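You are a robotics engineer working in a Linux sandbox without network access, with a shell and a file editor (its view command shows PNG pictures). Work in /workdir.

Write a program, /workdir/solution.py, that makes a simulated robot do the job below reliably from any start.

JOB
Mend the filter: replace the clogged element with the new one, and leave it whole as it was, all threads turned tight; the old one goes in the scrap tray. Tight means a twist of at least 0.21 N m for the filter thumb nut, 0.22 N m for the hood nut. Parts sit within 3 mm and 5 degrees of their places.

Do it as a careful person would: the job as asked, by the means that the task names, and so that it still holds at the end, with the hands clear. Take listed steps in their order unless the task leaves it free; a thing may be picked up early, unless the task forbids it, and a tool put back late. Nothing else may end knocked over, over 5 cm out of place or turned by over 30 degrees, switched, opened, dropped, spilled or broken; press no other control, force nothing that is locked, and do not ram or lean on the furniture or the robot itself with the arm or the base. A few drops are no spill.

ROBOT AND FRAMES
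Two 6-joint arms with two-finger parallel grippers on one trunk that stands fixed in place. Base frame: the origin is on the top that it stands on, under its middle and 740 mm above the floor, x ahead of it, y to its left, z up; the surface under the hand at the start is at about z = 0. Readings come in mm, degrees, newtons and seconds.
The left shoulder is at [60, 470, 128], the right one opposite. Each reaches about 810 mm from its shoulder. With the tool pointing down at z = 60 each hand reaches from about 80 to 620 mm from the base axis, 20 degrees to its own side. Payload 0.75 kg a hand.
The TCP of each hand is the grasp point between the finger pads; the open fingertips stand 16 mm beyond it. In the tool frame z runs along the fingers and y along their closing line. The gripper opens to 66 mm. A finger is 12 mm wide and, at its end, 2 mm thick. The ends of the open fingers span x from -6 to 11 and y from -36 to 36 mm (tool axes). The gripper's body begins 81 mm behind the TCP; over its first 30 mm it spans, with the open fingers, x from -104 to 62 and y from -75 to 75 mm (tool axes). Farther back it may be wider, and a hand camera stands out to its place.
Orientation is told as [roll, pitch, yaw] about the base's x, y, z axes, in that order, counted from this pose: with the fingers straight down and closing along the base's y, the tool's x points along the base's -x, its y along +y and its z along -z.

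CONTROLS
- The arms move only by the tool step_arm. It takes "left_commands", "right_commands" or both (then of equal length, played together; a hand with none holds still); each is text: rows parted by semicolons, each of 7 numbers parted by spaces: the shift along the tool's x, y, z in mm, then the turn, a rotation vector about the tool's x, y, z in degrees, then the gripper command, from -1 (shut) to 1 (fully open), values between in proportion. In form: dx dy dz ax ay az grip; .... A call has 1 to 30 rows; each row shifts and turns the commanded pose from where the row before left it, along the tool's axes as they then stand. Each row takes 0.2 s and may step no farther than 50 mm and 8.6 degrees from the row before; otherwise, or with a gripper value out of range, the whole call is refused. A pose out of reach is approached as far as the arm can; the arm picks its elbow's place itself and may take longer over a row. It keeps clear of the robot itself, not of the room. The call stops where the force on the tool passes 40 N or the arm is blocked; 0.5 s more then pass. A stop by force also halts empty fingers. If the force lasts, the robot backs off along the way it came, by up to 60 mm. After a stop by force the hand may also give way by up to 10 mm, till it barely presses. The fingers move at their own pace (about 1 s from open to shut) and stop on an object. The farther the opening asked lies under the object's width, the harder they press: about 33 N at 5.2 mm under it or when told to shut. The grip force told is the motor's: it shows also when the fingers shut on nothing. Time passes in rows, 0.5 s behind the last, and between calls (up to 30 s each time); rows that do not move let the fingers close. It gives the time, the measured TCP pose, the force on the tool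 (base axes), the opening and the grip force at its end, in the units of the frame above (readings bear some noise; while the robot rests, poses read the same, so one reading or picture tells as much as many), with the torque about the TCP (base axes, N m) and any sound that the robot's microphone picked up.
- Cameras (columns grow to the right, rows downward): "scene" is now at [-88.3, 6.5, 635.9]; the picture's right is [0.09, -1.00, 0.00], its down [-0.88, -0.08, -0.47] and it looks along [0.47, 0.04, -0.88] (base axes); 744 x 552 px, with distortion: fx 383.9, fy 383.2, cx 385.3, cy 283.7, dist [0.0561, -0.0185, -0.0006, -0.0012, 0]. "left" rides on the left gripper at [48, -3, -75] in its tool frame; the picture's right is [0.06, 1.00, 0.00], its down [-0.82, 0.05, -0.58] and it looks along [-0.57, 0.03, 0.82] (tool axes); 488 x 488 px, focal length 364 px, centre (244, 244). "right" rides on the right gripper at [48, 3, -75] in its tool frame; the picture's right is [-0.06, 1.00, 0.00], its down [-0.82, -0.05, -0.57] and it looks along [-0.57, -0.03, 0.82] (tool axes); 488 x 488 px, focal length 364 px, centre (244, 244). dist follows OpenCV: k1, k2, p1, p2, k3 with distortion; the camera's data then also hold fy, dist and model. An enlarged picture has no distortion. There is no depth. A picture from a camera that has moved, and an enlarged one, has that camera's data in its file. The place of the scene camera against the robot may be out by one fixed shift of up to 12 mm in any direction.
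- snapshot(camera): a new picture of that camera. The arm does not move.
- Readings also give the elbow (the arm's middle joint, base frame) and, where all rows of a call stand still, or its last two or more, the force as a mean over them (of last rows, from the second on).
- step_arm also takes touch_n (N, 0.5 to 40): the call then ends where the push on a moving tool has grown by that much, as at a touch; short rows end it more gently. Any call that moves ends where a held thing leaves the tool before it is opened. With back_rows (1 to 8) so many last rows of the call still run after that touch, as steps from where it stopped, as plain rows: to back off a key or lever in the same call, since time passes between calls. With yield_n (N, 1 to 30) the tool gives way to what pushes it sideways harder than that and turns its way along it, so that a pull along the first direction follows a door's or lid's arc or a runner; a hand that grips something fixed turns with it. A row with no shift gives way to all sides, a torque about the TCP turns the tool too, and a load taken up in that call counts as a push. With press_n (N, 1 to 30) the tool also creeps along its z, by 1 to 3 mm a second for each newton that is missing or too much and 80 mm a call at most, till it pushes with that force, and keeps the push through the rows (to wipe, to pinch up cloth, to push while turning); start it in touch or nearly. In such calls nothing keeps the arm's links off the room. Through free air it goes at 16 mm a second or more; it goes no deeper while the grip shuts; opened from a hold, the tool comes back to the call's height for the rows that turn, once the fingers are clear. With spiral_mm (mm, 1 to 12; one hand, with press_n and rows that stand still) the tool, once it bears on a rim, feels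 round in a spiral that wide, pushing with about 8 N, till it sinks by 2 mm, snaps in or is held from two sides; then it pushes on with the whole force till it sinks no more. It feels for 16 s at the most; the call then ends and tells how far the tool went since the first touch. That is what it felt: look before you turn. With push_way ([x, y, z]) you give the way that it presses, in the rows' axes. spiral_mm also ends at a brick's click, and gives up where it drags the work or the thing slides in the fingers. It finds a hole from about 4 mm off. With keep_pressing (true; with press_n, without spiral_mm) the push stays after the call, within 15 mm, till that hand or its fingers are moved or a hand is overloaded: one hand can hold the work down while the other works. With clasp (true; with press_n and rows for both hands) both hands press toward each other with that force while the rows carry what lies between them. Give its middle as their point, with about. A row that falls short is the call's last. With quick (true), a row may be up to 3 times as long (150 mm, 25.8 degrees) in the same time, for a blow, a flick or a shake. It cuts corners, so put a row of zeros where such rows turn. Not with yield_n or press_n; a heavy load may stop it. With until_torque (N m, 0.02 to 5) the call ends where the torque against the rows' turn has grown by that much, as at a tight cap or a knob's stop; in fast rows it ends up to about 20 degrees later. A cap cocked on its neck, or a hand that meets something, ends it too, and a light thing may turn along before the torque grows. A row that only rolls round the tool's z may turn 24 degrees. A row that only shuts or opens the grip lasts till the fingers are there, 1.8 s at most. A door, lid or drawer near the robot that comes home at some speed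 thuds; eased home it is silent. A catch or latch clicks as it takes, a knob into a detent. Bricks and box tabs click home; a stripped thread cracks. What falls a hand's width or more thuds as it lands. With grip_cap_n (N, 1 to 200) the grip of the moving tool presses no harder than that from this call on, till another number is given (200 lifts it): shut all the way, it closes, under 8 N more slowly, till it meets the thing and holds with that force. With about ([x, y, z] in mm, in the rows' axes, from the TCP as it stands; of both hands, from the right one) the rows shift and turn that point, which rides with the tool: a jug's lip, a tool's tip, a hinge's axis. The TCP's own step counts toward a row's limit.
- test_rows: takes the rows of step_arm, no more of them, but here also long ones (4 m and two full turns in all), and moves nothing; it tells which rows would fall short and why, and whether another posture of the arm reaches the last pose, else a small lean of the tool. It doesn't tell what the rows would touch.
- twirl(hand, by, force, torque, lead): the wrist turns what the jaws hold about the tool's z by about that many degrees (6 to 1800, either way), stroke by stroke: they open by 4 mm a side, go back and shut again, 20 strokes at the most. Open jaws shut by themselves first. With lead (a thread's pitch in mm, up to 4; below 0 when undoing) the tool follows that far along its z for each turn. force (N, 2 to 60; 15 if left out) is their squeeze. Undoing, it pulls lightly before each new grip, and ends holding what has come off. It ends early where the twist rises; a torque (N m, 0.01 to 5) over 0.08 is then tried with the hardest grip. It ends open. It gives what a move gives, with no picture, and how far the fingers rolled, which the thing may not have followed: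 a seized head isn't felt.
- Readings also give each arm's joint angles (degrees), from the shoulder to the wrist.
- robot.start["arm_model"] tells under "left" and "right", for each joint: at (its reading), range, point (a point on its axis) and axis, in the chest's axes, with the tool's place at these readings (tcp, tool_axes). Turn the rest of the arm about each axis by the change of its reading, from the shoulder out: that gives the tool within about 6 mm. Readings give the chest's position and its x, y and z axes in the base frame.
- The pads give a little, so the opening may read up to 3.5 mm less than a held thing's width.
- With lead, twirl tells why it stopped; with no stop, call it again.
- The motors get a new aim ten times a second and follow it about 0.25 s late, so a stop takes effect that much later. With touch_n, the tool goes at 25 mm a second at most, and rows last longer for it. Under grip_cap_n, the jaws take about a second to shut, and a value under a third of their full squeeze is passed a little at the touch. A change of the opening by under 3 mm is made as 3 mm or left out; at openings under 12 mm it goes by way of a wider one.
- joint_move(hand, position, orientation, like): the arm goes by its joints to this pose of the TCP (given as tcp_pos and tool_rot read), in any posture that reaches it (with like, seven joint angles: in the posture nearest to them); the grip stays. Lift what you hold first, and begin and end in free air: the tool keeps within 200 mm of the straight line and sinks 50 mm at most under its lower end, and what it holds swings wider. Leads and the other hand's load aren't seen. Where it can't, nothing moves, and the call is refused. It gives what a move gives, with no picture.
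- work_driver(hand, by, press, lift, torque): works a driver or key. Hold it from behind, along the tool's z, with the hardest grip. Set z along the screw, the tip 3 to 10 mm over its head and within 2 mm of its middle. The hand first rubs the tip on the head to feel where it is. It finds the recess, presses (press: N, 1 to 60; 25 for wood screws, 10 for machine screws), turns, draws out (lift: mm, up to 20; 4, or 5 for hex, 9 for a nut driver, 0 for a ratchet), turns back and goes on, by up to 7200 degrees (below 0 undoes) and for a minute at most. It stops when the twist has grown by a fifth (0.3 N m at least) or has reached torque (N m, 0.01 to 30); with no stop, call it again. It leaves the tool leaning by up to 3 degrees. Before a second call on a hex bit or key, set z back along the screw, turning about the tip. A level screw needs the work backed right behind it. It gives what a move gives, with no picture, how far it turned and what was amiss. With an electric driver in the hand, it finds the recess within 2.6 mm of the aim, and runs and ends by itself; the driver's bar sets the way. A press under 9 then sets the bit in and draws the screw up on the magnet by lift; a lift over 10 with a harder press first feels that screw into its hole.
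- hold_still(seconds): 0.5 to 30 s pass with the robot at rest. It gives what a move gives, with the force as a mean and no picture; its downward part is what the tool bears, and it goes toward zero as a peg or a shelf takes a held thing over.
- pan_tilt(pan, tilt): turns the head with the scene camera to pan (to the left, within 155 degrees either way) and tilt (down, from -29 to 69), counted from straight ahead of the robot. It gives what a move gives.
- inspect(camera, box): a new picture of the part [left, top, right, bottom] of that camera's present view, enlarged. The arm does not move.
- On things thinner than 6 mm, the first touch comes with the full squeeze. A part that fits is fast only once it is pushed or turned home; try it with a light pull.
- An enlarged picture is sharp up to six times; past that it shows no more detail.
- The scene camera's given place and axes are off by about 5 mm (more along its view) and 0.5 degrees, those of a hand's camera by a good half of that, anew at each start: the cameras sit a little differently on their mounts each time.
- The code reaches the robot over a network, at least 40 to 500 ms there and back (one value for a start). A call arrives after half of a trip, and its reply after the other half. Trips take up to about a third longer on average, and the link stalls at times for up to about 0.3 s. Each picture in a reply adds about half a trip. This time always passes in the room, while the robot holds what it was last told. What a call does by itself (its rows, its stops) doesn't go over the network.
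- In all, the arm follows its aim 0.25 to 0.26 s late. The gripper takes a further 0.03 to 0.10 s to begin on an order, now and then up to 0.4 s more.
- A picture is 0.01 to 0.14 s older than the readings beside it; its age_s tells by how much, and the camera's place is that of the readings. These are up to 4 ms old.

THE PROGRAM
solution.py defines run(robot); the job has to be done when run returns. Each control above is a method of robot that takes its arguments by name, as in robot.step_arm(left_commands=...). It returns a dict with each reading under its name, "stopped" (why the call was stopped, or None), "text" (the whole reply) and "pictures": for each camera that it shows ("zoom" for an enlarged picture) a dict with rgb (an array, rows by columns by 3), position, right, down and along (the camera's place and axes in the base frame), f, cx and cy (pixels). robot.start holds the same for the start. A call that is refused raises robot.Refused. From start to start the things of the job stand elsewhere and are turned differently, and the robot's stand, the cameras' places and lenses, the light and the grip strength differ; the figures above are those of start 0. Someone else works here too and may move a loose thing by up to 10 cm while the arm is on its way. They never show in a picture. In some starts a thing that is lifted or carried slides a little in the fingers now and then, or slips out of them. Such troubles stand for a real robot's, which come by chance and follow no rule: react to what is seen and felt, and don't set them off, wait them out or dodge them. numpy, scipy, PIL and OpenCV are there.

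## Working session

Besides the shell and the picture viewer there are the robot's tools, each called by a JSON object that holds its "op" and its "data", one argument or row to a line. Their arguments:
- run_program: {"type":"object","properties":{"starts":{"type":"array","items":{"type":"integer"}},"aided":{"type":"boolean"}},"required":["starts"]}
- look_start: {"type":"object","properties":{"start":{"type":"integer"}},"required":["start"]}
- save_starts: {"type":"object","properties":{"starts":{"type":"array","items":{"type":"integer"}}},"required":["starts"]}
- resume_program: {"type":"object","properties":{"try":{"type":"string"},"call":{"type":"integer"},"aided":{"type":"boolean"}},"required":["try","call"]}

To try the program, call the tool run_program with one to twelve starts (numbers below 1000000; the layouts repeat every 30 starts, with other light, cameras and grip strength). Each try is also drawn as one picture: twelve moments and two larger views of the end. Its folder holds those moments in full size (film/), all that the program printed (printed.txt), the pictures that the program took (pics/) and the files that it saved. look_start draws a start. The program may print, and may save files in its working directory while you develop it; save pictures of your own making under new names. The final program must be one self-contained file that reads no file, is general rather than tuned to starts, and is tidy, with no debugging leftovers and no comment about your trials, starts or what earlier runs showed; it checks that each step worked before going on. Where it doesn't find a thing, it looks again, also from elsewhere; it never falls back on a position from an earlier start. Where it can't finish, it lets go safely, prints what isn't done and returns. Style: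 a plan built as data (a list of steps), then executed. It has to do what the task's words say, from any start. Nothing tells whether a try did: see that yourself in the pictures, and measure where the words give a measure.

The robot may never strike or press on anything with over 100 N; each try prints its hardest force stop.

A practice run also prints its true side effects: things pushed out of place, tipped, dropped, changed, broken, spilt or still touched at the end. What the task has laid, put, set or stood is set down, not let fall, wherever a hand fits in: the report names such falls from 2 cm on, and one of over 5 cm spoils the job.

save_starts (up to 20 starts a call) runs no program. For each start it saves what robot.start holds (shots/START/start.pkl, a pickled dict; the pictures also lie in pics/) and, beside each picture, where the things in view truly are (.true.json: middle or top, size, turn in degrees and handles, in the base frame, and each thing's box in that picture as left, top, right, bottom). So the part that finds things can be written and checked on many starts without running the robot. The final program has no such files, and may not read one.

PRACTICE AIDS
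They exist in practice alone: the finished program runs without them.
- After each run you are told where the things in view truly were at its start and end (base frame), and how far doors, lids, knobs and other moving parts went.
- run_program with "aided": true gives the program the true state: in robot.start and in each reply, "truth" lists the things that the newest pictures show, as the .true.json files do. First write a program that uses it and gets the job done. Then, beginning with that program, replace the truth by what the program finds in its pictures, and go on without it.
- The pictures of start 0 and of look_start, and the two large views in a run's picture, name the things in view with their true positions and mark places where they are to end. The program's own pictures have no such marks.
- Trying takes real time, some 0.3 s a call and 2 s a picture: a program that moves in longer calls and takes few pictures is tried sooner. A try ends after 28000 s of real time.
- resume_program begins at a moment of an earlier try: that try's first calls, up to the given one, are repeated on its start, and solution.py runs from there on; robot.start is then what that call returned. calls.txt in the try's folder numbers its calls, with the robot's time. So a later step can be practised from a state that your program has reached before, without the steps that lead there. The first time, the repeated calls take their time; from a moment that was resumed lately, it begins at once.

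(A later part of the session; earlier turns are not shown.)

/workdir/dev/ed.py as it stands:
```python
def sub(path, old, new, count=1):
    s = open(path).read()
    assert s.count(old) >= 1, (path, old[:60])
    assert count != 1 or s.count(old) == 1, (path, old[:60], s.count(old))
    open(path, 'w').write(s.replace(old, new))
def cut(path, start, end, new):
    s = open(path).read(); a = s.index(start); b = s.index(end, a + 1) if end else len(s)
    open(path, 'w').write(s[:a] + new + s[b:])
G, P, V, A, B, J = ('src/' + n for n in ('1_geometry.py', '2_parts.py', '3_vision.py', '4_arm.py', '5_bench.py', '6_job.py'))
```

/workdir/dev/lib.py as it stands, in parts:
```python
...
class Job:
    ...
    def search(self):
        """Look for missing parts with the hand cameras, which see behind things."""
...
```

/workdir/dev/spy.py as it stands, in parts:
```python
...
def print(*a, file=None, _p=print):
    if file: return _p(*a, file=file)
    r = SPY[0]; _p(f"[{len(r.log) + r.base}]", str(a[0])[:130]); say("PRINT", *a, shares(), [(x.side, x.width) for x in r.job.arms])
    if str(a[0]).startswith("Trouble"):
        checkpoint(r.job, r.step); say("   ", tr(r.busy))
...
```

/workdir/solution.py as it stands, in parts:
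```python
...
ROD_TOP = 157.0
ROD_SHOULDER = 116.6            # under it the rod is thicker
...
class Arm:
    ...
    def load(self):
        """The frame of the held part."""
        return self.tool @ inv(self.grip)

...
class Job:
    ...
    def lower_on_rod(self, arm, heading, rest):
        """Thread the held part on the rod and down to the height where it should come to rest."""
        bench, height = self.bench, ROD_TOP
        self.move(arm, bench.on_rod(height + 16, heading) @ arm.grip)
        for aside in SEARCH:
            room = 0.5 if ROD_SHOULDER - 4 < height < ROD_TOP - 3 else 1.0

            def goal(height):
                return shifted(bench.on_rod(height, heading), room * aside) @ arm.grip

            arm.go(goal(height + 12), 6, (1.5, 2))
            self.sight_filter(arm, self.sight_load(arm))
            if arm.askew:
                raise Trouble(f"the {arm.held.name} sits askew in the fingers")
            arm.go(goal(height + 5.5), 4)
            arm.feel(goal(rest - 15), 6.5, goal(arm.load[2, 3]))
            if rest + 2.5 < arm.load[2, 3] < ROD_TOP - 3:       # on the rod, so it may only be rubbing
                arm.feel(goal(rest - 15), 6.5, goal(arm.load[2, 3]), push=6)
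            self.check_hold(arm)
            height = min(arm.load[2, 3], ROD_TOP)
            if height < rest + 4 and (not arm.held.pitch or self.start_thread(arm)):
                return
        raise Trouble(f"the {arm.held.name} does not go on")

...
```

```bash
cd /workdir/dev && cat src/1_geometry.py src/2_parts.py src/5_bench.py; cat spy.py res.py build.sh
```

```text
"""Mend the mist filter: take it apart, swap the clogged element for the new one, build it up again.

Lengths are in mm, angles in degrees, forces in N. Poses are 4 x 4 matrices; a part's frame lies
in the middle of its underside, with z along its axis.
"""
from dataclasses import dataclass
from functools import cached_property
from itertools import product

import cv2
import numpy as np
from numpy.linalg import inv, norm
from scipy.spatial import ConvexHull
from scipy.spatial.transform import Rotation


class Trouble(Exception):
    """A step did not work out."""


# ---------------------------------------------------------------- geometry

UP, STILL = np.array([0.0, 0.0, 1.0]), np.zeros(3)
FINGERS_DOWN = np.diag([-1.0, 1.0, -1.0])


def pose(place=(0, 0, 0), axes=np.eye(3)):
    matrix = np.eye(4)
    matrix[:3, :3], matrix[:3, 3] = axes, place
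    return matrix


def standing(place, heading=0.0):
    return pose(place, spin(2, heading))


def spin(axis, degrees):
    """Rotation matrix about axis 0, 1 or 2."""
    c, s = np.cos(np.radians(degrees)), np.sin(np.radians(degrees))
    i, j = (axis + 1) % 3, (axis + 2) % 3
    matrix = np.eye(3)
    matrix[i, i], matrix[i, j], matrix[j, i], matrix[j, j] = c, -s, s, c
    return matrix


def turned(vector):
    return Rotation.from_rotvec(vector, degrees=True).as_matrix()


def turn_of(axes):
    return Rotation.from_matrix(axes).as_rotvec(degrees=True)


def carried(frame, points):
    """Points given in a frame, told in that frame's parent."""
    return np.asarray(points, float) @ frame[:3, :3].T + frame[:3, 3]


def shifted(frame, by):
    return pose(frame[:3, 3] + by, frame[:3, :3])


def nudged(frame, change):
    """The frame shifted by change[:3] and turned about its origin by change[3:], in the parent's axes."""
    return pose(frame[:3, 3] + change[:3], turned(change[3:6]) @ frame[:3, :3])


def squared(frame, toward):
    """The frame spun about its own z till its y points as nearly as it can that way."""
    x = np.cross(toward, frame[:3, 2])
    x /= norm(x)
    return pose(frame[:3, 3], np.c_[x, np.cross(frame[:3, 2], x), frame[:3, 2]])


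def tilt_of(frame):
    return np.degrees(np.arccos(np.clip(frame[2, 2], -1, 1)))


def bearing(vector):
    return np.degrees(np.arctan2(vector[1], vector[0]))


def tool_axes(heading, lean=0.0):
    """Fingers down, the camera looking toward the heading, the fingertips leaning that way too."""
    return spin(2, heading) @ spin(1, -lean) @ FINGERS_DOWN


def between(start, end, share):
    turn = turn_of(end[:3, :3] @ start[:3, :3].T)
    return nudged(start, share * np.r_[end[:3, 3] - start[:3, 3], turn])


# ---------------------------------------------------------------- the things of the job

@dataclass(frozen=True)
class Shape:
    """A thing as a pile of round tiers (radius, from z, to z) and a convex block."""
    name: str
    tiers: tuple = ()
    block: tuple = ()           # the block's corners
    rings: tuple = ()           # further round edges that it shows: (radius, z)
    lines: tuple = ()           # straight edges that it shows: (from, to)
    clear: tuple = ()           # tiers of clear plastic

    @cached_property
    def hull(self):
        """Points on its outside."""
        rim = np.array([spin(2, angle)[:, 0] for angle in range(0, 360, 30)])
        rims = [rim * radius + z * UP for radius, *ends in self.tiers + self.clear for z in ends]
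        return np.vstack(rims + [np.reshape(self.block, (-1, 3))])

    @cached_property
    def faces(self):
        return ConvexHull(self.block).equations

    @property
    def height(self):
        return self.hull[:, 2].max()

    @property
    def middle(self):
        """The height round which its tiers show."""
        return np.mean(np.array(self.tiers)[:, 1:])

    @property
    def radius(self):
        return norm(self.hull[:, :2], axis=1).max()

    def gaps(self, points):
        """How far points, given in its own frame, lie outside it."""
        out, z = norm(points[:, :2], axis=1), points[:, 2]
        gaps = [(points @ self.faces[:, :3].T + self.faces[:, 3]).max(1)] if self.block else []
        for radius, foot, top in self.tiers + self.clear:
            beyond = np.stack([out - radius, np.maximum(foot - z, z - top)])
            gaps.append(norm(np.maximum(beyond, 0), axis=0) + np.minimum(beyond.max(0), 0))
        return np.min(gaps, 0)


@dataclass(frozen=True)
class Part(Shape):
    """A part of the filter, and how it is handled."""
    seat: float = 0.0           # height of its underside in the whole filter
    width: float = 0.0          # where the fingers take it
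    tips: float = 0.0           # height of the fingertips then, over its underside
    leans: tuple = (0,)         # of the hand that puts it on or takes it off
    weight: float = 0.3
    warm: bool = False          # whether it is yellow or brown
    pitch: float = 0.0          # a nut's thread
    tight: float = 0.0          # and the twist that it needs, in N m

    def grip(self, lean):
        """The tool's pose in the part's frame."""
        axes = tool_axes(0, lean)
        toward_corner = lean / 9 if self.tips < 10 else 0
        return pose(self.tips * UP - axes @ [(0.7 if self.pitch else 2) + toward_corner, 0, TIP], axes)


def rectangle(x, y, z):
    return ((x, y, z), (-x, y, z), (-x, -y, z), (x, -y, z))


def outline(corners):
    return tuple(zip(corners, corners[1:] + corners[:1]))


TIP = 16.5                      # the fingertips' reach beyond the TCP
ROD_TOP = 157.0
ROD_SHOULDER = 116.6            # under it the rod is thicker
TRAY_FLOOR = 4.0

BASE = Shape("filter base", ((40, 6, 20), (32.1, 20, 28), (11.7, 28, 34.7), (4, 34.7, ROD_SHOULDER), (2.9, ROD_SHOULDER, 156)),
             block=rectangle(50, 65, 0) + rectangle(50, 65, 10), lines=outline(rectangle(49.8, 65, 6)))
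TRAY = Shape("scrap tray", block=rectangle(70, 55, 0) + rectangle(70, 55, 30))
LEAFLET = Shape("leaflet", block=tuple((x, y, z) for x, z in ((0, 0), (153, 265), (193, 0)) for y in (-210, 210)))
POLE = Shape("camera pole", ((48, 0, 12),), block=rectangle(32, 32, 0) + tuple((x - 140, y, z) for x, y, z in rectangle(32, 32, 600)))
PLINTH = Shape("foot of an arm", ((105, 0, 25), (75, 25, 150)))

ELEMENT = dict(tiers=((25, 0.4, 3), (24.4, 3, 41.4), (25, 41.4, 44.5)), rings=((12.65, 44.2),),
               seat=28, width=50, tips=34, leans=(28, 35, 42))
OLD_ELEMENT = Part("clogged element", warm=True, **ELEMENT)
NEW_ELEMENT = Part("new element", **ELEMENT)
BAFFLE = Part("baffle disc", ((27, 0.4, 8.5),), rings=((4.6, 8.3),), seat=73, width=54, tips=2.5, warm=True)
CHARCOAL = Part("charcoal cartridge", ((23, 0.4, 19.6),), rings=((4.6, 19.3),), seat=82, width=46, tips=6)
CLAMP = Part("clamp disc", ((20, 0.4, 8.6),), rings=((4.7, 8.4),), seat=102, width=40, tips=2.5)
THUMB_NUT = Part("filter thumb nut", ((8, 0, 3.3), (13.8, 3.3, 13.6)), rings=((5.2, 13.6),),
                 seat=111, width=28, tips=4, warm=True, pitch=1.25, tight=0.21)
HOOD = Part("filter hood", ((37.5, 110.5, 115), (13.9, 115, 130)), rings=((4.3, 130),), clear=((37.5, 0, 110.5),),
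            seat=20, width=28, tips=118.5, leans=(20, 28), weight=1.0)
HOOD_NUT = Part("hood nut", ((9, 0, 7), (17.6, 7, 18.2), (16, 18.2, 20)), seat=150, width=36, tips=6, pitch=1.0, tight=0.22)
AS_FOUND = (OLD_ELEMENT, BAFFLE, CHARCOAL, CLAMP, THUMB_NUT, HOOD, HOOD_NUT)



# ---------------------------------------------------------------- the bench

TABLE_MIDDLE, TABLE_REACH = np.array([290.0, 0, 0]), (360, 720)
ROOM = 25.0                     # that a travelling hand keeps from things
SPARE = 12.0                    # of an arm's reach that a plan leaves unused
HOVER = 55.0                    # from so high above a grip the hand looks at a part
PATCH = np.array([point for point in lattice((1, 1, 0), 0.25) if norm(point) <= 1])


class Overview:
    """A view's pixels sorted by colour into bare table, the red of the tray, and the rest."""

    def __init__(self, view):
        self.view = view
        red, green, blue = np.moveaxis(np.log(cv2.GaussianBlur(view.rgb, (0, 0), 1.3) + 10), 2, 0)
        tone = np.stack([blue - red, green - (red + blue) / 2, green], -1)
        self.tone = tone - self.table_tone(tone)
        self.pale, self.bare = self.tone[..., 0], self.alike(self.tone)
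        self.red = (self.pale < -0.4) & (self.tone[..., 1] < -0.2)

    @staticmethod
    def alike(difference):
        """Where a difference of tones is no more than a shadow makes."""
        return (np.abs(difference[..., :2]) < [0.06, 0.04]).all(-1) & (difference[..., 2] > -0.55)

    def table_tone(self, tone):
        """The table's colour, which changes slowly over the picture."""
        down, right = np.indices(tone.shape[:2]) / 250 - 1
        terms = np.stack([right ** 0, right, down, right * down, right ** 2, down ** 2], -1)
        pixels = self.view.project(TABLE_MIDDLE + lattice((280, 480, 0), 8))
        cells = self.view.cells(pixels[self.view.shows(pixels)])
        tone, near = tone[cells], terms[cells]
        factors = np.outer(np.eye(6)[0], np.median(tone, 0))
        for _ in range(4):
            misses = tone - near @ factors
            weights = np.exp(-np.square(misses / [0.04, 0.03, 0.3]).sum(1))
            factors += np.linalg.solve(near.T * weights @ near + 5 * np.eye(6), near.T * weights @ misses)
        return terms @ factors

    def at(self, image, points):
        return image[self.view.cells(self.view.project(points))]

    def best_frame(self, score, points, places, headings):
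        """The standing frame whose points, given in its own axes, score best, and that score."""
        scores = np.array([score(points @ spin(2, heading).T + places[:, None, None]) for heading in headings])
        weights = np.exp((scores - scores.max()) / 0.01)
        best = weights.sum(1).argmax()
        return standing(np.average(places, 0, weights[best]), headings[best]), scores.max()

    def filter(self):
        """Where the filter's plate and column show with bare table round them."""
        rim = np.array([point for point in lattice((40, 56, 0), 8) if point[0] == -40 or abs(point[1]) == 56])
        column = np.linspace(20 * UP, 150 * UP, len(rim))

        def score(points):
            bare = self.at(self.bare, points).mean(2)
            return (1 - bare[:, 0]) * (1 - bare[:, 1]) * bare[:, 2] * (1 - self.at(self.red, points).mean((1, 2))) ** 4

        return self.best_frame(score, np.array([rim + 6 * UP, column, rim * 1.45]), TABLE_MIDDLE + lattice((250, 400, 0), 6), [0])

    def leaflet(self):
        """Where the sheet's foot and sides show paler than the table beside them."""
        def rim(inset):
            slant = np.array([0.5, 0, 0.866])
            foot = [inset * slant + [0, y, 0] for y in range(-200, 201, 20)]
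            return foot + [up * slant + [0, side * (210 - inset), 0] for up in range(20, 160, 20) for side in (-1, 1)]

        def score(points):
            pale = self.at(self.pale, points)
            return (np.clip((pale[:, 0] - pale[:, 1]) / 0.08, 0, 1) * (np.abs(pale[:, 1]) < 0.08)).mean(1)

        rough, _ = self.best_frame(score, np.array([rim(16), rim(-16)]), [500, 0, 0] + lattice((250, 450, 0), 14), range(-44, 45, 4))
        return self.best_frame(score, np.array([rim(5), rim(-5)]), rough[:3, 3] + lattice((24, 24, 0), 3), bearing(rough[:, 0]) + np.arange(-5, 6))

    def tray(self):
        """Where the tray's rim shows red with no red beside it."""
        rim = np.array([point for point in lattice((60, 45, 0), 15) if abs(point[0]) == 60 or abs(point[1]) == 45])
        pixels = np.argwhere(self.red & (self.view.mask > 0))[:, ::-1]
        if len(pixels) < 50:
            return pose(), 0.0

        def score(points):
            red, shown = self.at(self.red, points), self.at(self.view.mask, points) > 0
            share = (red * shown).sum(2) / np.maximum(shown.sum(2), 0.5 * len(rim))
            return share[:, 0] - share[:, 1]

        middle = np.median(self.view.ground(pixels, 20), 0) * [1, 1, 0]
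        rims = np.array([rim * [1.05, 1.07, 0], rim * [1.35, 1.47, 0]]) + 28 * UP
        return self.best_frame(score, rims, middle + lattice((64, 64, 0), 4), range(0, 180, 5))

    def shows_tray(self, frame):
        """Whether red shows where the tray is thought to be, and hardly any beside it."""
        inside = self.covered([(TRAY, frame)])
        beside = self.covered([(TRAY, frame)], 121) & ~inside
        return self.red[inside].mean() > 0.1 and self.red[beside].sum() < 0.1 * self.red[inside].sum()

    def covered(self, things, margin=5):
        """The pixels in which these things, each a (shape, frame), may show."""
        image = np.zeros_like(self.view.mask)
        for shape, frame in things:
            corners = cv2.convexHull(np.rint(self.view.project(carried(frame, shape.hull))).astype(np.int32))
            cv2.fillConvexPoly(image, corners, 1)
        return cv2.dilate(image, np.ones((margin, margin))) > 0

    def shows_warm(self, shape, frame):
        """Whether a thing standing there has a yellow or brown side."""
        radius, foot, _ = max(shape.tiers, key=lambda tier: tier[2] - tier[1])
        return np.mean(self.at(self.pale, carried(frame, 0.9 * radius * PATCH + foot * UP)) < -0.3) > 0.15

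    def strays(self, known):
        """Pixels of small things on the table that stand out from what is round them, other than the known ones."""
        view = self.view
        around = cv2.medianBlur(np.uint8(np.clip(128.5 + 80 * self.tone, 0, 255)), 2 * int(60 * view.focal[0] / view.frame[2, 3]) + 1)
        difference, found = self.tone - (around - 128.0) / 80, []
        for odd in (~self.alike(difference), difference[..., 2] < -0.6):
            solid = cv2.morphologyEx(np.uint8(odd & ~self.red & ~self.covered(known)) & view.mask, cv2.MORPH_OPEN, np.ones((5, 5)))
            _, _, sizes, pixels = cv2.connectedComponentsWithStats(solid)
            for pixel, place, (_, _, *box, area) in zip(pixels, view.ground(pixels, 110), sizes):
                scale, on_table = view.scale_at(place), np.all(np.abs(place - TABLE_MIDDLE)[:2] < TABLE_REACH)
                if on_table and max(12 * scale, 0.58 * max(box)) < np.sqrt(area) < 120 * scale:
                    if all(norm(pixel - other) > 12 * scale for other in found):
                        found.append(pixel)
        return sorted(found, key=lambda pixel: norm(view.ground(pixel)[0] - TABLE_MIDDLE))


def hand_balls(opening):
    """Balls (x, y, z, radius) in the tool frame that cover the hand; the first four are the fingers' ends."""
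    fingers = [(x, side * (opening / 2 + y), z, radius)
               for x, y, z, radius in ((2, 2, 12, 5), (0, 8, -10, 11), (-3, 14, -42, 20)) for side in (1, -1)]
    rail = [(0, y, -95, 28) for y in (-55, -20, 20, 55)]
    return np.array(fingers + rail + [(-45, 0, -100, 34), (-78, 0, -100, 34), (42, 0, -90, 30), (0, 0, -140, 45), (0, 0, -200, 45)], float)


class Bench:
    """What stands where, as far as it has been seen or done."""

    def __init__(self):
        self.overview = self.filter = self.tray = self.leaflet = None
        self.stack = {part: part.seat for part in AS_FOUND}         # the parts on the rod, and their heights
        self.loose = {}                                             # the parts off it, and their frames

    def on_rod(self, height, heading=0.0):
        return standing(self.filter[:3, 3] + height * UP, heading)

    def filter_parts(self):
        """The things that make up the filter: those that show, and those under the hood."""
        things = [(BASE, self.filter)] + [(part, self.on_rod(height)) for part, height in self.stack.items()]
        under = [thing for thing in things[1:] if HOOD in self.stack and thing[0] not in (HOOD, HOOD_NUT)]
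        return [thing for thing in things if all(thing is not other for other in under)], under

    def comes_next(self, part):
        """Whether the part's seat is the lowest free one."""
        return [other.seat for other in AS_FOUND].index(part.seat) == len(self.stack)

    @property
    def top(self):
        return max([ROD_TOP] + [height + part.height for part, height in self.stack.items()])

    def ground_under(self, place):
        """The point of the table or of the tray's floor under a place."""
        in_tray = self.tray is not None and TRAY.gaps(carried(inv(self.tray), [(*place[:2], 15)]))[0] < 0
        return np.r_[place[:2], TRAY_FLOOR * in_tray]

    def fixtures(self):
        """All but the loose parts, each a (shape, frame)."""
        robot = [(POLE, pose()), (PLINTH, pose((60, 470, 0))), (PLINTH, pose((60, -470, 0)))]
        if self.filter is None:
            return robot
        column = Shape("filter", ((40, 0, self.top),), BASE.block)
        return robot + [thing for thing in ((column, self.filter), (TRAY, self.tray), (LEAFLET, self.leaflet)) if thing[1] is not None]

    def things(self, but=()):
        return [thing for thing in self.fixtures() + list(self.loose.items()) if thing[0] not in but]

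    def clearances(self, tools, opening, load=(), but=()):
        """How near the hand and the points of its load come to anything at each of these poses."""
        balls = np.vstack([hand_balls(opening)] + [np.r_[point, 0] for point in load])
        centres, radii = np.array([carried(tool, balls[:, :3]) for tool in tools]), balls[:, 3]
        gaps = [shape.gaps(carried(inv(frame), centres.reshape(-1, 3))).reshape(len(tools), -1) for shape, frame in self.things(but)]
        body = slice(6, len(hand_balls(opening)))
        return np.c_[np.min(gaps, 0) - radii, centres[:, body, 2] - radii[body]].min(1)

    def route(self, arm, goal):
        """Poses that lead the arm clear of everything to the goal: low if it can, else higher and drawn in."""
        arm.check_reach(goal)
        load = carried(inv(arm.grip), arm.held.hull) if arm.held else ()
        ends, routes = (arm.tool, goal), []
        least = self.clearances(ends, arm.width, load) - 3
        for inward, rise in product((0, 50, 120), range(0, 300, 25)):
            height = min(end[2, 3] for end in ends) + rise
            corners = [shifted(end, max(height - end[2, 3], 0) * UP - inward * spin(2, arm.heading_to(end[:3, 3]))[:, 0]) for end in ends]
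            if all(map(arm.reaches, corners[int(rise + inward == 0):])):
                tools = np.array([arm.tool_at(joints) for joints in arm.sweep(corners + [goal], 12)])
                gaps = self.clearances(tools, arm.width, load)
                away = norm(tools[:, None, :2, 3] - [end[:2, 3] for end in ends], axis=2)
                lack = np.max(np.minimum((least + 0.2 * away).min(1), ROOM) - gaps)
                if lack <= 0:
                    return corners + [goal]
                if gaps.min() >= min(*least, 3):
                    routes.append((round(lack), corners + [goal]))
        if not routes:
            raise Trouble(f"the {arm.side} arm has no free way")
        return min(routes, key=lambda route: route[0])[1]

    def stances(self, arm, part, place, grip):
        """Headings with which the arm can take or leave a part at this place, and their merits; under 0 it is tight."""
        merits = {}
        for aside in (0, 25, -25, 50, -50, 75, -75, 100, -100):
            heading = arm.heading_to(place) + aside
            tools = [standing(place + rise * UP, heading) @ grip for rise in (0, 25, HOVER)]
            spare = min(map(arm.spare, tools))
            if spare > 0:
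                gap = self.clearances(tools, opening_for(part), but=(part, TRAY) if place[2] else (part,)).min()
                if gap > 0:
                    merits[heading] = min(gap - 2, spare - SPARE, 25) - abs(aside) / 50
        return merits

    def stance(self, arm, part, place, grip):
        merits = self.stances(arm, part, place, grip)
        if not merits:
            raise Trouble(f"the {arm.side} hand has no room for the {part.name}")
        return max(merits, key=merits.get)

    def free_places(self, arm, part):
        """Places for a part on bare table, in plain view and well apart from other things, the handiest first."""
        places = TABLE_MIDDLE + lattice((220, 600, 0), 15)
        patch = np.vstack([part.hull, PATCH * (part.radius + 18)])
        free = self.overview.bare & ~self.overview.covered(self.things([part]))
        cost = 2000 * (1 - self.overview.at(free, places[:, None] + patch).mean(1))
        for shape, frame in self.things([part]):
            apart = 110 if HOOD in (part, shape) else 75 if shape.height > 100 else 45
            cost += 20 * np.maximum(apart + part.radius - shape.gaps(carried(inv(frame), places + 5 * UP)), 0)
        out = norm(places[:, :2] - arm.shoulder[:2], axis=1)
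        cost += 5 * np.maximum(np.abs(out - 340) - 90, 0) + norm(places - self.filter[:3, 3], axis=1) * (-0.3 if part is HOOD else 1)
        return places[np.argsort(cost)[:150]]


def opening_for(part):
    return min(part.width + 22, FULL_OPENING)


# ================= DEBUG HELPERS =================
import pickle, time, traceback, sys, os
from PIL import Image
np.set_printoptions(precision=1, suppress=True, linewidth=220)
LOG = open("log.txt", "w", buffering=1)
class Spy:
    def __init__(s, robot):
        s.r = robot; s.start = robot.start; s.Refused = robot.Refused; s.log = []; s.truth = {}; s.base = 0; s.last = robot.start; s.fresh = set()
        s.note(robot.start)
    def note(s, rep):
        if rep.get("pictures"):
            s.fresh = set()
            for t in rep.get("truth", []) or []:
                if "centre" in t:
                    o = s.truth.get(t["name"]); j = getattr(s, "job", None)
                    held = j and any(a.held and a.held.name == t["name"] for a in j.arms)
                    if o and not held and o["foot_top_z"][0] < 10 and t["foot_top_z"][0] < 10 and (norm(np.subtract(o["centre"], t["centre"])) > 4 or abs(o.get("tilt", 0) - t.get("tilt", 0)) > 5):
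                        say("    !! MOVED", t["name"], o["centre"], "->", t["centre"], "tilt", t.get("tilt"))
                    s.truth[t["name"]] = t; s.fresh.add(t["name"])
    def __getattr__(s, name):
        if name in ("job", "busy"): raise AttributeError(name)
        f = getattr(s.r, name)
        def call(**k):
            rep = f(**k); s.log.append((name, k, {a: b for a, b in rep.items() if a not in ("pictures", "truth")})); s.note(rep)
            if "clock" in rep: s.last = rep
            if rep.get("stopped") and "until_torque" not in k: say("    stopped:", rep["stopped"])
            for line in rep.get("text", "").split("\n"):
                if "sound" in line.lower() or "heard" in line.lower(): say("    ", line[:150])
            return rep
        return call
SPY = [None]
def say(*a):
    r = SPY[0]; print(f"[{len(r.log) + r.base}]" if r else "", *a, file=LOG)
def tr(name):
    r = SPY[0]; t = r.truth.get(name)
    if not t: return ""
    return f"{'' if name in r.fresh else 'old '}true {t['centre'][:2]} z{t['foot_top_z'][0]} tilt {t.get('tilt')} yaw {t.get('yaw')}"
def hook(cls, name, after):
    f = getattr(cls, name)
    def g(*a, **k):
        out = f(*a, **k); after(out, *a, **k); return out
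    g.__name__ = name; setattr(cls, name, g)
SHARES = []
_locate = locate
def locate(*a, **k):
    out = _locate(*a, **k); SHARES.append(round(float(out[1]), 2)); return out
def shares():
    s = list(SHARES); SHARES.clear(); return s
_cal = Arm.calibrate
def _calibrate(arm, *a, **k):
    t = arm.tool; s = _cal(arm, *a, **k); say(f"  cal {arm.side} {s:.2f}", (arm.tool - t)[:3, 3], arm.errors); return s
Arm.calibrate = _calibrate
def _grip(arm):
    g = arm.grip; n = min(arm.held.leans + (0, 20), key=lambda l: norm(turn_of(arm.held.grip(l)[:3, :3] @ g[:3, :3].T))); d = arm.held.grip(n) @ inv(g)
    return f"slid {carried(g, [2, 0, TIP]) - carried(arm.held.grip(n), [2, 0, TIP])} {turn_of(d[:3, :3])}"
hook(Job, "sight_load", lambda o, j, arm: say("  load", shares(), _grip(arm), f"w {arm.width} at", arm.load[:3, 3], tr(arm.held.name)))
hook(Job, "sight_part", lambda o, j, arm, part, *a: say("  part", shares(), j.bench.loose[part][:3, 3], tr(part.name)))
hook(Job, "grasp", lambda o, j, arm, part, goal: say(f"  grasp {arm.side} w {arm.width} miss", arm.miss(goal)[:3]))
hook(Job, "draw_up", lambda o, j, arm, *a: say(f"  draw_up {o:.2f} of", a, f"q6 {arm.joints[5]:.0f}"))
hook(Job, "find_filter", lambda o, j: say("  filter", shares(), j.bench.filter[:3, 3], j.camera_error, tr("hood nut")))
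hook(Job, "survey", lambda o, j, *a: (shares(), say("  survey", {p.name: (f[:3, 3].round().tolist(), round(tilt_of(f))) for p, f in j.bench.loose.items()}, "tray", j.bench.tray is not None and j.bench.tray[:2, 3], "leaflet", j.bench.leaflet is not None and j.bench.leaflet[:2, 3])))
hook(Arm, "feel", lambda o, arm, goal, *a, **k: say(f"  feel {bool(o)} F {arm.force} tw {arm.twist:.2f}", "load" if arm.held else "tool", (arm.load if arm.held else arm.tool)[:3, 3]))
_cot = camera_on_tool
def camera_on_tool(*a):
    o = _cot(*a); say(f"  mount", (o - a[1])[:3, 3]); return o
def checkpoint(job, k):
    r = job.robot; ov = job.bench.overview
    state = dict(job=dict((a, b) for a, b in job.__dict__.items() if a not in ("robot", "arms", "bench", "carry_out")), arms=[{a: b for a, b in arm.__dict__.items() if a != "robot"} for arm in job.arms],
                 bench={a: b for a, b in job.bench.__dict__.items() if a != "overview"}, truth=r.truth, call=len(r.log) + r.base, step=k)
    def enc(x):
        if isinstance(x, Part): return ("PART", x.name)
        if isinstance(x, dict): return {enc(a): enc(b) for a, b in x.items()}
        if isinstance(x, list): return [enc(a) for a in x]
        return x
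    if ov is not None:
        state["ov"] = f"ov{id(ov)}.pkl"
        if not os.path.exists(state["ov"]): pickle.dump((ov.view.picture, ov.view.frame), open(state["ov"], "wb"))
    pickle.dump(enc(state), open(f"ck{state['call']}.pkl", "wb"))
def restore(job, folder, call):
    names = {p.name: p for p in (*AS_FOUND, NEW_ELEMENT)}
    def dec(x):
        if isinstance(x, tuple) and len(x) == 2 and isinstance(x[0], str) and x[0] == "PART": return names[x[1]]
        if isinstance(x, dict): return {dec(a): dec(b) for a, b in x.items()}
        if isinstance(x, list): return [dec(a) for a in x]
        return x
    st = dec(pickle.load(open(f"{folder}/ck{call}.pkl", "rb")))
    job.__dict__.update(st["job"]); job.bench.__dict__.update(st["bench"]); job.robot.truth = st["truth"]; job.robot.base = st["call"]
    for arm, d in zip(job.arms, st["arms"]): arm.__dict__.update(d)
    if "ov" in st: job.bench.overview = Overview(View(*pickle.load(open(f"{folder}/{st['ov']}", "rb"))))
    return st["step"]
hook(Overview, "tray", lambda o, ov: say(f"  tray {o[1]:.2f}", o[0][:2, 3], tr("scrap tray")))
hook(Overview, "shows_tray", lambda o, ov, f: say("  shows_tray", o, round(ov.red[ov.covered([(TRAY, f)])].mean(), 2), ov.red[ov.covered([(TRAY, f)])].sum(), ov.red[ov.covered([(TRAY, f)], 121) & ~ov.covered([(TRAY, f)])].sum()))
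hook(Job, "seek_on_rod", lambda o, j, ov, part: say("  on rod?", part.name, shares()[-1:], j.bench.stack.get(part), tr(part.name)))
hook(Job, "seek_on_table", lambda o, j, cam, ov: say("  on table", cam, sorted(shares())[::-1][:9], {p.name: f[:3, 3].round().tolist() for p, f in j.bench.loose.items()}))
def _top(o, j, arm):
    part = list(j.bench.stack)[-1]; say(f"  top {part.name}", shares()[-1:], f"z {j.bench.stack[part]:.1f}", tr(part.name))
hook(Job, "check_stack", _top)
def print(*a, file=None, _p=print):
    if file: return _p(*a, file=file)
    r = SPY[0]; _p(f"[{len(r.log) + r.base}]", str(a[0])[:130]); say("PRINT", *a, shares(), [(x.side, x.width) for x in r.job.arms])
    if str(a[0]).startswith("Trouble"):
        checkpoint(r.job, r.step); say("   ", tr(r.busy))
_run, _Job, _PLAN = run, Job, list(PLAN)
def run(robot):
    global Job
    robot = SPY[0] = Spy(robot)
    if RESUME: robot.start = {**robot.start, "pictures": pickle.load(open("/workdir/shots/0/start.pkl", "rb"))["pictures"]}
    job = robot.job = _Job(robot); first = 0
    if RESUME: first = restore(job, *RESUME); AFTER(job)
    PLAN[:] = _PLAN[first:]; robot.step = first - 1
    class Job(_Job):
        def __new__(cls, robot): return job
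    def carry_out(step, *args):
        robot.step += 1; robot.busy = args[0].name if args else None; checkpoint(job, robot.step)
        say("==", step.__name__, robot.busy, "t", robot.last["clock"])
        return _Job.carry_out(job, step, *args)
    job.carry_out = carry_out
    try: _run(robot)
    except Exception as e:
        say(traceback.format_exc()[-900:], shares()); print(f"CRASH {e!r}")
    pickle.dump(robot.log, open("log.pkl", "wb"))
RESUME = None
AFTER = lambda job: None
RESUME = ("/workdir/runs/034_start63", 554)
#!/bin/bash
# usage: build.sh [tail files...]  -> ../solution.py ; always refreshes lib.py
cd /workdir/dev
cat src/*.py > lib.py
cat lib.py "$@" > ../solution.py
```

```bash
cd /workdir/dev && cat src/3_vision.py; cat tries.py tr.sh
```

```text
# ---------------------------------------------------------------- seeing

SURE, PLAIN = 0.45, 0.65        # shares of a thing's edges that a picture bears out


class View:
    """A picture with its camera. The mask tells which pixels show the room, not the fingers."""

    def __init__(self, picture, frame=None):
        self.picture, self.rgb = picture, np.asarray(picture["rgb"], np.float32)
        self.frame = camera_frame(picture) if frame is None else frame
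        self.focal = np.array([picture["f"], picture.get("fy", picture["f"])], float)
        self.centre = np.array([picture["cx"], picture["cy"]], float) - 0.5
        self.distortion = np.array(picture.get("dist", np.zeros(5)), float)
        self.smooth = cv2.GaussianBlur(self.rgb, (0, 0), 0.7)
        self.mask = np.zeros(self.rgb.shape[:2], np.uint8)
        self.mask[3:-3, 3:-3] = 1
        self.slopes = {}

    def project(self, points, frame=None):
        frame = self.frame if frame is None else frame
        local = (points - frame[:3, 3]) @ frame[:3, :3]
        flat = local[..., :2] / np.maximum(local[..., 2:], 1.0)
        if self.distortion.any():
            square = np.minimum((flat ** 2).sum(-1, keepdims=True), 3.0)
            flat = flat * (1 + square * (self.distortion[0] + square * self.distortion[1]))
        return flat * self.focal + self.centre

    def ground(self, pixels, height=0.0):
        """The points at this height that the pixels show."""
        matrix = np.array([[self.focal[0], 0, self.centre[0]], [0, self.focal[1], self.centre[1]], [0, 0, 1]])
        flat = cv2.undistortPoints(np.reshape(pixels, (-1, 1, 2)).astype(float), matrix, self.distortion)[:, 0]
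        rays = np.c_[flat, np.ones(len(flat))] @ self.frame[:3, :3].T
        return self.frame[:3, 3] + rays * (height - self.frame[2, 3]) / np.minimum(rays[:, 2:], -0.05)

    def across(self, points, tangents):
        """Pixels of edge points, and the unit vectors across the edge there."""
        pixels = self.project(points)
        along = self.project(points + 0.1 * tangents) - pixels
        along /= norm(along, axis=-1, keepdims=True) + 1e-12
        return pixels, np.stack([-along[..., 1], along[..., 0]], -1)

    def cells(self, pixels):
        rows, columns = self.mask.shape
        whole = np.rint(pixels).astype(int)
        return np.clip(whole[..., 1], 0, rows - 1), np.clip(whole[..., 0], 0, columns - 1)

    def shows(self, pixels):
        return self.mask[self.cells(pixels)] > 0

    def scale_at(self, point):
        """Pixels a millimetre."""
        return self.focal[0] / max((point - self.frame[:3, 3]) @ self.frame[:3, 2], 20.0)

    def slope(self, blur):
        """Per pixel: strength of the edge times (cos, sin) of twice its normal's angle."""
        if blur not in self.slopes:
            image = cv2.GaussianBlur(np.log(self.rgb + 25), (0, 0), blur)
            dx, dy = (cv2.Sobel(image, -1, *order) * blur / 8 for order in ((1, 0), (0, 1)))
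            field = np.stack([(dx * dx - dy * dy).mean(2), 2 * (dx * dy).mean(2)], -1)
            size = norm(field, axis=2, keepdims=True) + 1e-12
            self.slopes[blur] = field / size * np.minimum(np.sqrt(size) / 0.05, 1) * self.mask[..., None]
        return self.slopes[blur]

    def nearest_edges(self, pixels, normals, reach):
        """How far along each normal the picture's edge lies, and whether there is one."""
        steps = np.arange(-np.ceil(reach) - 1, np.ceil(reach) + 1.1, 0.5)
        sideways = normals[:, ::-1] * [1, -1]
        profile = 0
        for aside in (-1.2, 0, 1.2):
            spots = ((pixels + aside * sideways)[:, None] + normals[:, None] * steps[:, None]).astype(np.float32)
            profile = profile + cv2.remap(self.smooth, spots, None, cv2.INTER_LINEAR, borderMode=cv2.BORDER_REPLICATE) / 3
        jump = norm(profile[:, 2:] - profile[:, :-2], axis=2)
        before, here, after = jump[:, :-2], jump[:, 1:-1], jump[:, 2:]
        contrast = here / (profile[:, 2:-2].mean(2) + 25)
        merit = np.minimum(contrast, 0.2) * ((here >= before) & (here > after)) * np.exp(-(steps[2:-2] / reach) ** 2)
        best = np.arange(len(pixels)), merit.argmax(1)
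        fine = (before - after)[best] / np.minimum((before + after - 2 * here)[best], -1e-6)
        return steps[2:-2][best[1]] + np.clip(fine, -1, 1) / 4, (merit[best] > 0) & (contrast[best] > 0.04)


def camera_frame(picture):
    left, _, right = np.linalg.svd(np.array([picture["right"], picture["down"], picture["along"]], float).T)
    return pose(picture["position"], left @ right)


def edge_points(shape, eye, gap):
    """Points on a shape's edges and outline as seen from the eye, about gap apart, and their tangents."""
    points, tangents = [], []
    lines, rings = list(shape.lines), list(shape.rings)
    for radius, foot, top in shape.tiers:
        rings += [(radius, foot), (radius, top)] if top - foot > 2 else [(radius, top)]
        if top - foot > 4:
            half = np.degrees(np.arccos(min(radius / max(norm(eye[:2]), 1e-6), 1.0)))
            for side in (-half, half):
                rim = spin(2, bearing(eye) + side)[:, 0] * radius
                lines.append((rim + foot * UP, rim + top * UP))
    for radius, z in rings:
        angle = np.linspace(0, 2 * np.pi, max(int(2 * np.pi * radius / gap), 12), endpoint=False)
        points.append(np.stack([radius * np.cos(angle), radius * np.sin(angle), z + 0 * angle], 1))
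        tangents.append(np.stack([-np.sin(angle), np.cos(angle), 0 * angle], 1))
    for start, end in lines:
        way = np.subtract(end, start)
        shares = np.linspace(0, 1, max(int(norm(way) / gap), 2) + 2)[1:-1, None]
        points.append(start + shares * way)
        tangents.append(np.tile(way / norm(way), (len(shares), 1)))
    return np.vstack(points), np.vstack(tangents)


def hidden(points, eye, things):
    """Which points lie behind or within one of the things, each a (shape, frame)."""
    covered = np.zeros(len(points), bool)
    for shape, frame in things:
        back = inv(frame)
        start = carried(back, eye)
        rays = carried(back, points) - start + 1e-9
        square, dot = (rays[:, :2] ** 2).sum(1), rays[:, :2] @ start[:2]
        for radius, foot, top in shape.tiers:
            root = dot ** 2 - square * (start[:2] @ start[:2] - (radius - 0.3) ** 2)
            half = np.sqrt(np.maximum(root, 0))
            ends = (np.array([[foot - 0.01], [top - 0.2]]) - start[2]) / rays[:, 2]
            enter = np.maximum(np.maximum((-dot - half) / square, ends.min(0)), 0)
            leave = np.minimum(np.minimum((-dot + half) / square, ends.max(0)), 1)
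            covered |= (root > 0) & (enter < leave - 0.002)
    return covered


def visible_edges(view, things, others=(), gap=2.5):
    """The edge points of the things that neither they nor the others hide, with their tangents."""
    eye = view.frame[:3, 3]
    points, tangents = [], []
    for shape, frame in things:
        own, along = edge_points(shape, carried(inv(frame), eye), gap)
        points.append(carried(frame, own))
        tangents.append(along @ frame[:3, :3].T)
    points, tangents = np.vstack(points), np.vstack(tangents)
    seen = ~hidden(points, eye, list(things) + list(others))
    return points[seen], tangents[seen]


def best_shift(view, points, tangents, shifts, grid):
    """Of the shifts, which lie grid apart, the one that lays the edges best on the picture's."""
    middle = shifts.mean(0)
    if not len(points):
        return middle
    _, normals = view.across(points + middle, tangents)
    doubled = np.stack([normals[:, 0] ** 2 - normals[:, 1] ** 2, 2 * normals[:, 0] * normals[:, 1]], -1)
    blur = max(round(0.6 * grid * view.scale_at(points.mean(0) + middle) * 2) / 2, 1.0)
    cells = view.cells(view.project(points + shifts[:, None]))
    counted = np.maximum(view.mask[cells].sum(1), 0.6 * len(points))
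    scores = (view.slope(blur)[cells] * doubled).sum((1, 2)) / counted
    return shifts[scores.argmax()]


def lattice(reach, grid):
    """Shifts up to reach = (x, y, z) either way."""
    steps = [np.arange(-(r // grid), r // grid + 1) * grid for r in reach]
    return np.stack(np.meshgrid(*steps), -1).reshape(-1, 3).astype(float)


@dataclass
class Match:
    """Edge points of a model and the lines in a picture on which they were found."""
    view: View
    points: np.ndarray
    spots: np.ndarray
    normals: np.ndarray
    sought: int

    def misses(self, move=np.eye(4), camera=None):
        return ((self.view.project(carried(move, self.points), camera) - self.spots) * self.normals).sum(1)

    def share(self, move=np.eye(4), camera=None):
        """How many of the edge points sought lie on an edge of the picture."""
        slack = max(0.25 * self.view.scale_at(self.points.mean(0)), 0.9) if len(self.points) else 0
        return np.sum(np.abs(self.misses(move, camera)) < slack) / max(self.sought, 40)


def match_edges(view, points, tangents, reach):
    pixels, normals = view.across(points, tangents)
    shown = view.shows(pixels)
    if not shown.any():
        return Match(view, points[:0], pixels[:0], normals[:0], 0)
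    points, pixels, normals = points[shown], pixels[shown], normals[shown]
    off, found = view.nearest_edges(pixels, normals, reach)
    return Match(view, points[found], (pixels + normals * off[:, None])[found], normals[found], len(points))


def solve(misses, start, doubt, noise, expected=0.0):
    """Robust fit of values to misses, in pixels, which count less beyond noise.

    The values are expected with the covariance `doubt`. Gives them and their new covariance.
    """
    values, known = np.array(start, float), inv(doubt)
    for _ in range(4):
        now = misses(values)
        slopes = np.stack([(misses(values + step) - now) * 1e3 for step in np.eye(len(values)) * 1e-3], 1)
        weights = 1 / (1 + (now / noise) ** 2) / (3 * noise) ** 2
        doubt = inv(slopes.T * weights @ slopes + known)
        values -= doubt @ (slopes.T * weights @ now + known @ (values - expected))
    return values, doubt


def spread(*sizes):
    """Covariance of independent values of these likely sizes."""
    return np.diag(np.square(np.hstack(sizes)))


def guesses(doubt, count):
    """No change, and then changes of the sizes that the doubt allows."""
    return np.random.default_rng(0).multivariate_normal(np.zeros(len(doubt)), doubt, count) * (np.arange(count) > 0)[:, None]


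def locate(view, things, reach, leeway, others=(), grid=1.5):
    """Search within reach = (x, y, z) of where the things are thought to be, and fit them as one, within the leeway.

    Gives the move and the share of their edges that the picture bears out.
    """
    shape, frame = things[0]
    pivot = pose(carried(frame, UP * shape.height / 2))

    def move(change):
        return nudged(pivot, change) @ inv(pivot)

    def edges(change, gap):
        return visible_edges(view, [(shape, move(change) @ frame) for shape, frame in things], others, gap)

    best = np.eye(4), 0.0
    for change in guesses(spread(leeway), 8):
        change[:3] += best_shift(view, *edges(change, 3.5), lattice(reach, grid), grid)
        expected = np.r_[change[:3] * np.sign(reach), STILL]
        for near in (4, 3, 2, 1.5, 1.5):
            match, undo = match_edges(view, *edges(change, 2.5), near), inv(move(change))
            change, _ = solve(lambda x: match.misses(move(x) @ undo), change, spread(leeway), near / 4, expected)
        best = max(best, (move(change), match.share(move(change) @ undo)), key=lambda result: result[1])
        if best[1] > 0.85:
            break
    return best


def finger_corners(width, side):
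    """In the tool frame: the tip's far and near inner corners, its near outer one, and points up two edges."""
    corners = np.array([(-1.95, 0, 16.5), (7.65, 0.1, 16.5), (7.65, 1.95, 16.5), (12.7, 12.7, -8), (-22.5, 5.7, -40)])
    return (corners + [0, width / 2, 0]) * [1, side, 1]


def mask_fingers(view, tool, width):
    for side in (1, -1):
        far, near, outer, back, inner = finger_corners(width, side)
        outline = [far, near, outer, outer + 2.2 * (back - outer), (0, side * (width / 2 + 30), -55), far + 1.4 * (inner - far)]
        polygon = np.rint(view.project(carried(tool, outline))).astype(np.int32)
        cv2.fillPoly(view.mask, [polygon], 0)
        cv2.polylines(view.mask, [polygon], True, 0, 7)


def camera_on_tool(picture, given, width):
    """Where a hand camera truly sits on its tool, found from the fingers in its picture."""
    view, edges = View(picture, given), []
    for side in (1, -1):
        far, near, outer, back, inner = finger_corners(width, side)
        edges += [(near, far), (outer, back), (far, inner)]
    points, tangents = edge_points(Shape("fingers", lines=tuple(edges)), UP, 1.2)
    start = np.r_[-best_shift(view, points, tangents, lattice((10, 10, 10), 1.0), 1.0), STILL]
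    change = start
    for reach in (5, 3, 2, 1.5):
        view.frame = nudged(given, change)
        match = match_edges(view, points, tangents, reach)
        change, _ = solve(lambda x: match.misses(camera=nudged(given, x)), change, spread([3] * 3, [0.25] * 3), reach / 4)
    return nudged(given, change)


import re,sys,glob,numpy as np,collections
S=collections.defaultdict(list)
for f in sorted(sum([glob.glob(f'../runs/{r}*/log.txt') for r in sys.argv[1:]],[])):
    step=''; cur=None
    for l in open(f):
        if '== ' in l:
            step=l.split('== ')[1].split(' t ')[0]; cur=[f[12:-8].replace('start',''),'',[]]
            if step.startswith('put_on'): S[step].append(cur)
        m=re.search(r'cal (\w)\w+ ([\d.]+)',l)
        if m and cur: cur[1]=m[1]
        m=re.search(r'feel (True|False) F \[(.*?)\] tw .* load \[(.*?)\]',l)
        if m and cur: cur[2].append(('' if m[1]=='True' else 'x')+f'{float(m[3].split()[2]):.0f}')
        if 'PRINT Trouble' in l and cur: cur[2].append('T')
for k,v in S.items():
    base=2 if 'nut' in k else 1
    bad=[c for c in v if len(c[2])>base and not (c[2][0]=='T' and len(c[2])==base+1)]
    print(k,len(v),'left',sum(c[1]=='l' for c in v),'bad',len(bad),' | '.join(f"{c[0]}{c[1]} {' '.join(c[2])}" for c in bad))
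#!/bin/bash
# usage: tr.sh run_start [before] [after] [which troubles]
grep -n -B${2:-4} -A${3:-6} -m${4:-1} "PRINT Trouble" /workdir/runs/$1/log.txt | cut -d- -f2- | sed 's/^[0-9]*://' | cut -c1-230
```

```bash
cd /workdir/dev && python3 tries.py 028 029 033 034
```

```text
put_on new element 48 left 6 bad 10 12l 35 29 | 18r 34 28 | 1r 35 29 | 30r 32 29 | 45r 36 29 | 48r 36 30 | 50r T 35 28 | 55r T 35 29 | 63r 34 28 | 67r 36 29
put_on baffle disc 48 left 16 bad 4 12l 116 116 116 116 73 | 1r T -1 73 | 49r 147 74 | 58l 131 74
put_on charcoal cartridge 48 left 16 bad 5 30l 155 82 | 52l 147 82 | 55r 115 82 | 60l 155 155 155 131 T x147 84 | 66l 116 82
put_on clamp disc 48 left 16 bad 7 30l 147 142 102 | 36l 148 102 | 39l 145 146 102 | 60l 155 102 | 63l 141 146 155 T -0 147 153 153 T -1 146 150 T 1 148 152 156 155 102 | 66l 147 156 155 147 102 | 69l 148 102
put_on filter thumb nut 48 left 15 bad 7 26r -0 119 118 | 28l 155 154 119 118 | 29 T T T T T T | 49r 147 156 157 147 158 120 119 | 55r 156 119 118 | 63l 156 156 143 143 T 2 119 117 | 66l 154 119 118
put_on filter hood 47 left 8 bad 9 12l T T T 46 20 | 18r T T T 20 | 22l 46 45 44 45 20 | 26r T T T 20 | 3r T T 21 | 7 T T T T T T | 28l 46 36 47 21 | 37r 36 21 | 63l 47 20
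put_on hood nut 46 left 15 bad 5 12l 157 x171 158 158 | 24r 157 x169 157 156 | 30l 158 x172 151 x164 156 x169 152 x164 152 x165 T T T T T T | 32r T x169 158 157 | 54r 157 x164 T 0 157 155
```

```bash
cd /workdir/dev && cat > slides.py <<'EOF'
import re,sys,glob,numpy as np,collections
for f in sorted(sum([glob.glob(f'../runs/{r}*/log.txt') for r in sys.argv[1:]],[])):
    step=''; out=[]; last=None
    for l in open(f):
        if '== ' in l: step=l.split('== ')[1].split(' t ')[0]; last=None
        m=re.search(r'load \[(.*?)\] slid \[(.*?)\] \[(.*?)\] w ([\d.]+) at \[(.*?)\]',l)
        if m:
            s=np.array(m[2].split(),float); t=np.array(m[3].split(),float)
            if (abs(s).max()>3.5 or abs(t).max()>6) and (last is None or abs(s-last).max()>1.5):
                out.append(f"{step[:3]} {step.split(' ',1)[1]} s{s.round(0).astype(int).tolist()} t{t[1]:.0f} z{float(m[5].split()[2]):.0f}"); last=s
    if out: print(f[8:-8], ' | '.join(out)[:330])
EOF
python3 slides.py 029 033 034
```

```text
029_start28 set filter thumb nut s[-4, 0, 1] t1 z170
029_start30 put hood nut s[4, 0, 2] t-3 z169 | giv None s[6, 0, 1] t-1 z58
029_start34 set filter thumb nut s[-4, 0, -1] t1 z171
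029_start37 set filter thumb nut s[-4, 0, 0] t1 z172
029_start41 put hood nut s[0, 0, 5] t4 z161
033_start46 set filter thumb nut s[-4, 0, 0] t1 z171
033_start54 set filter thumb nut s[-4, 0, 0] t1 z172 | put hood nut s[6, 0, 0] t9 z169
033_start58 set hood nut s[-4, 0, -3] t0 z174
034_start60 put charcoal cartridge s[-4, 0, 0] t1 z140 | put filter hood s[-2, 0, 4] t1 z169
034_start63 set filter hood s[0, 0, 12] t1 z43 | put clamp disc s[4, 0, -2] t9 z169 | put filter thumb nut s[-2, 0, -5] t-18 z163
034_start66 set filter hood s[1, 0, 8] t1 z47 | set filter thumb nut s[-4, 0, 0] t0 z171
034_start70 scr clogged element s[-2, 0, 6] t1 z162
```

```bash
cd /workdir/dev && python3 - <<'EOF'
from ed import *
sub(J,"""            if rest + 2.5 < arm.load[2, 3] < ROD_TOP - 3:       # on the rod, so it may only be rubbing
""","""            if max(rest, ROD_SHOULDER) + 2.5 < arm.load[2, 3] < ROD_TOP - 3:        # nothing but rubbing holds it here
""")
EOF
./build.sh spy.py && tail -3 ../solution.py
```

```text
    pickle.dump(robot.log, open("log.pkl", "wb"))
RESUME = None
AFTER = lambda job: None
```

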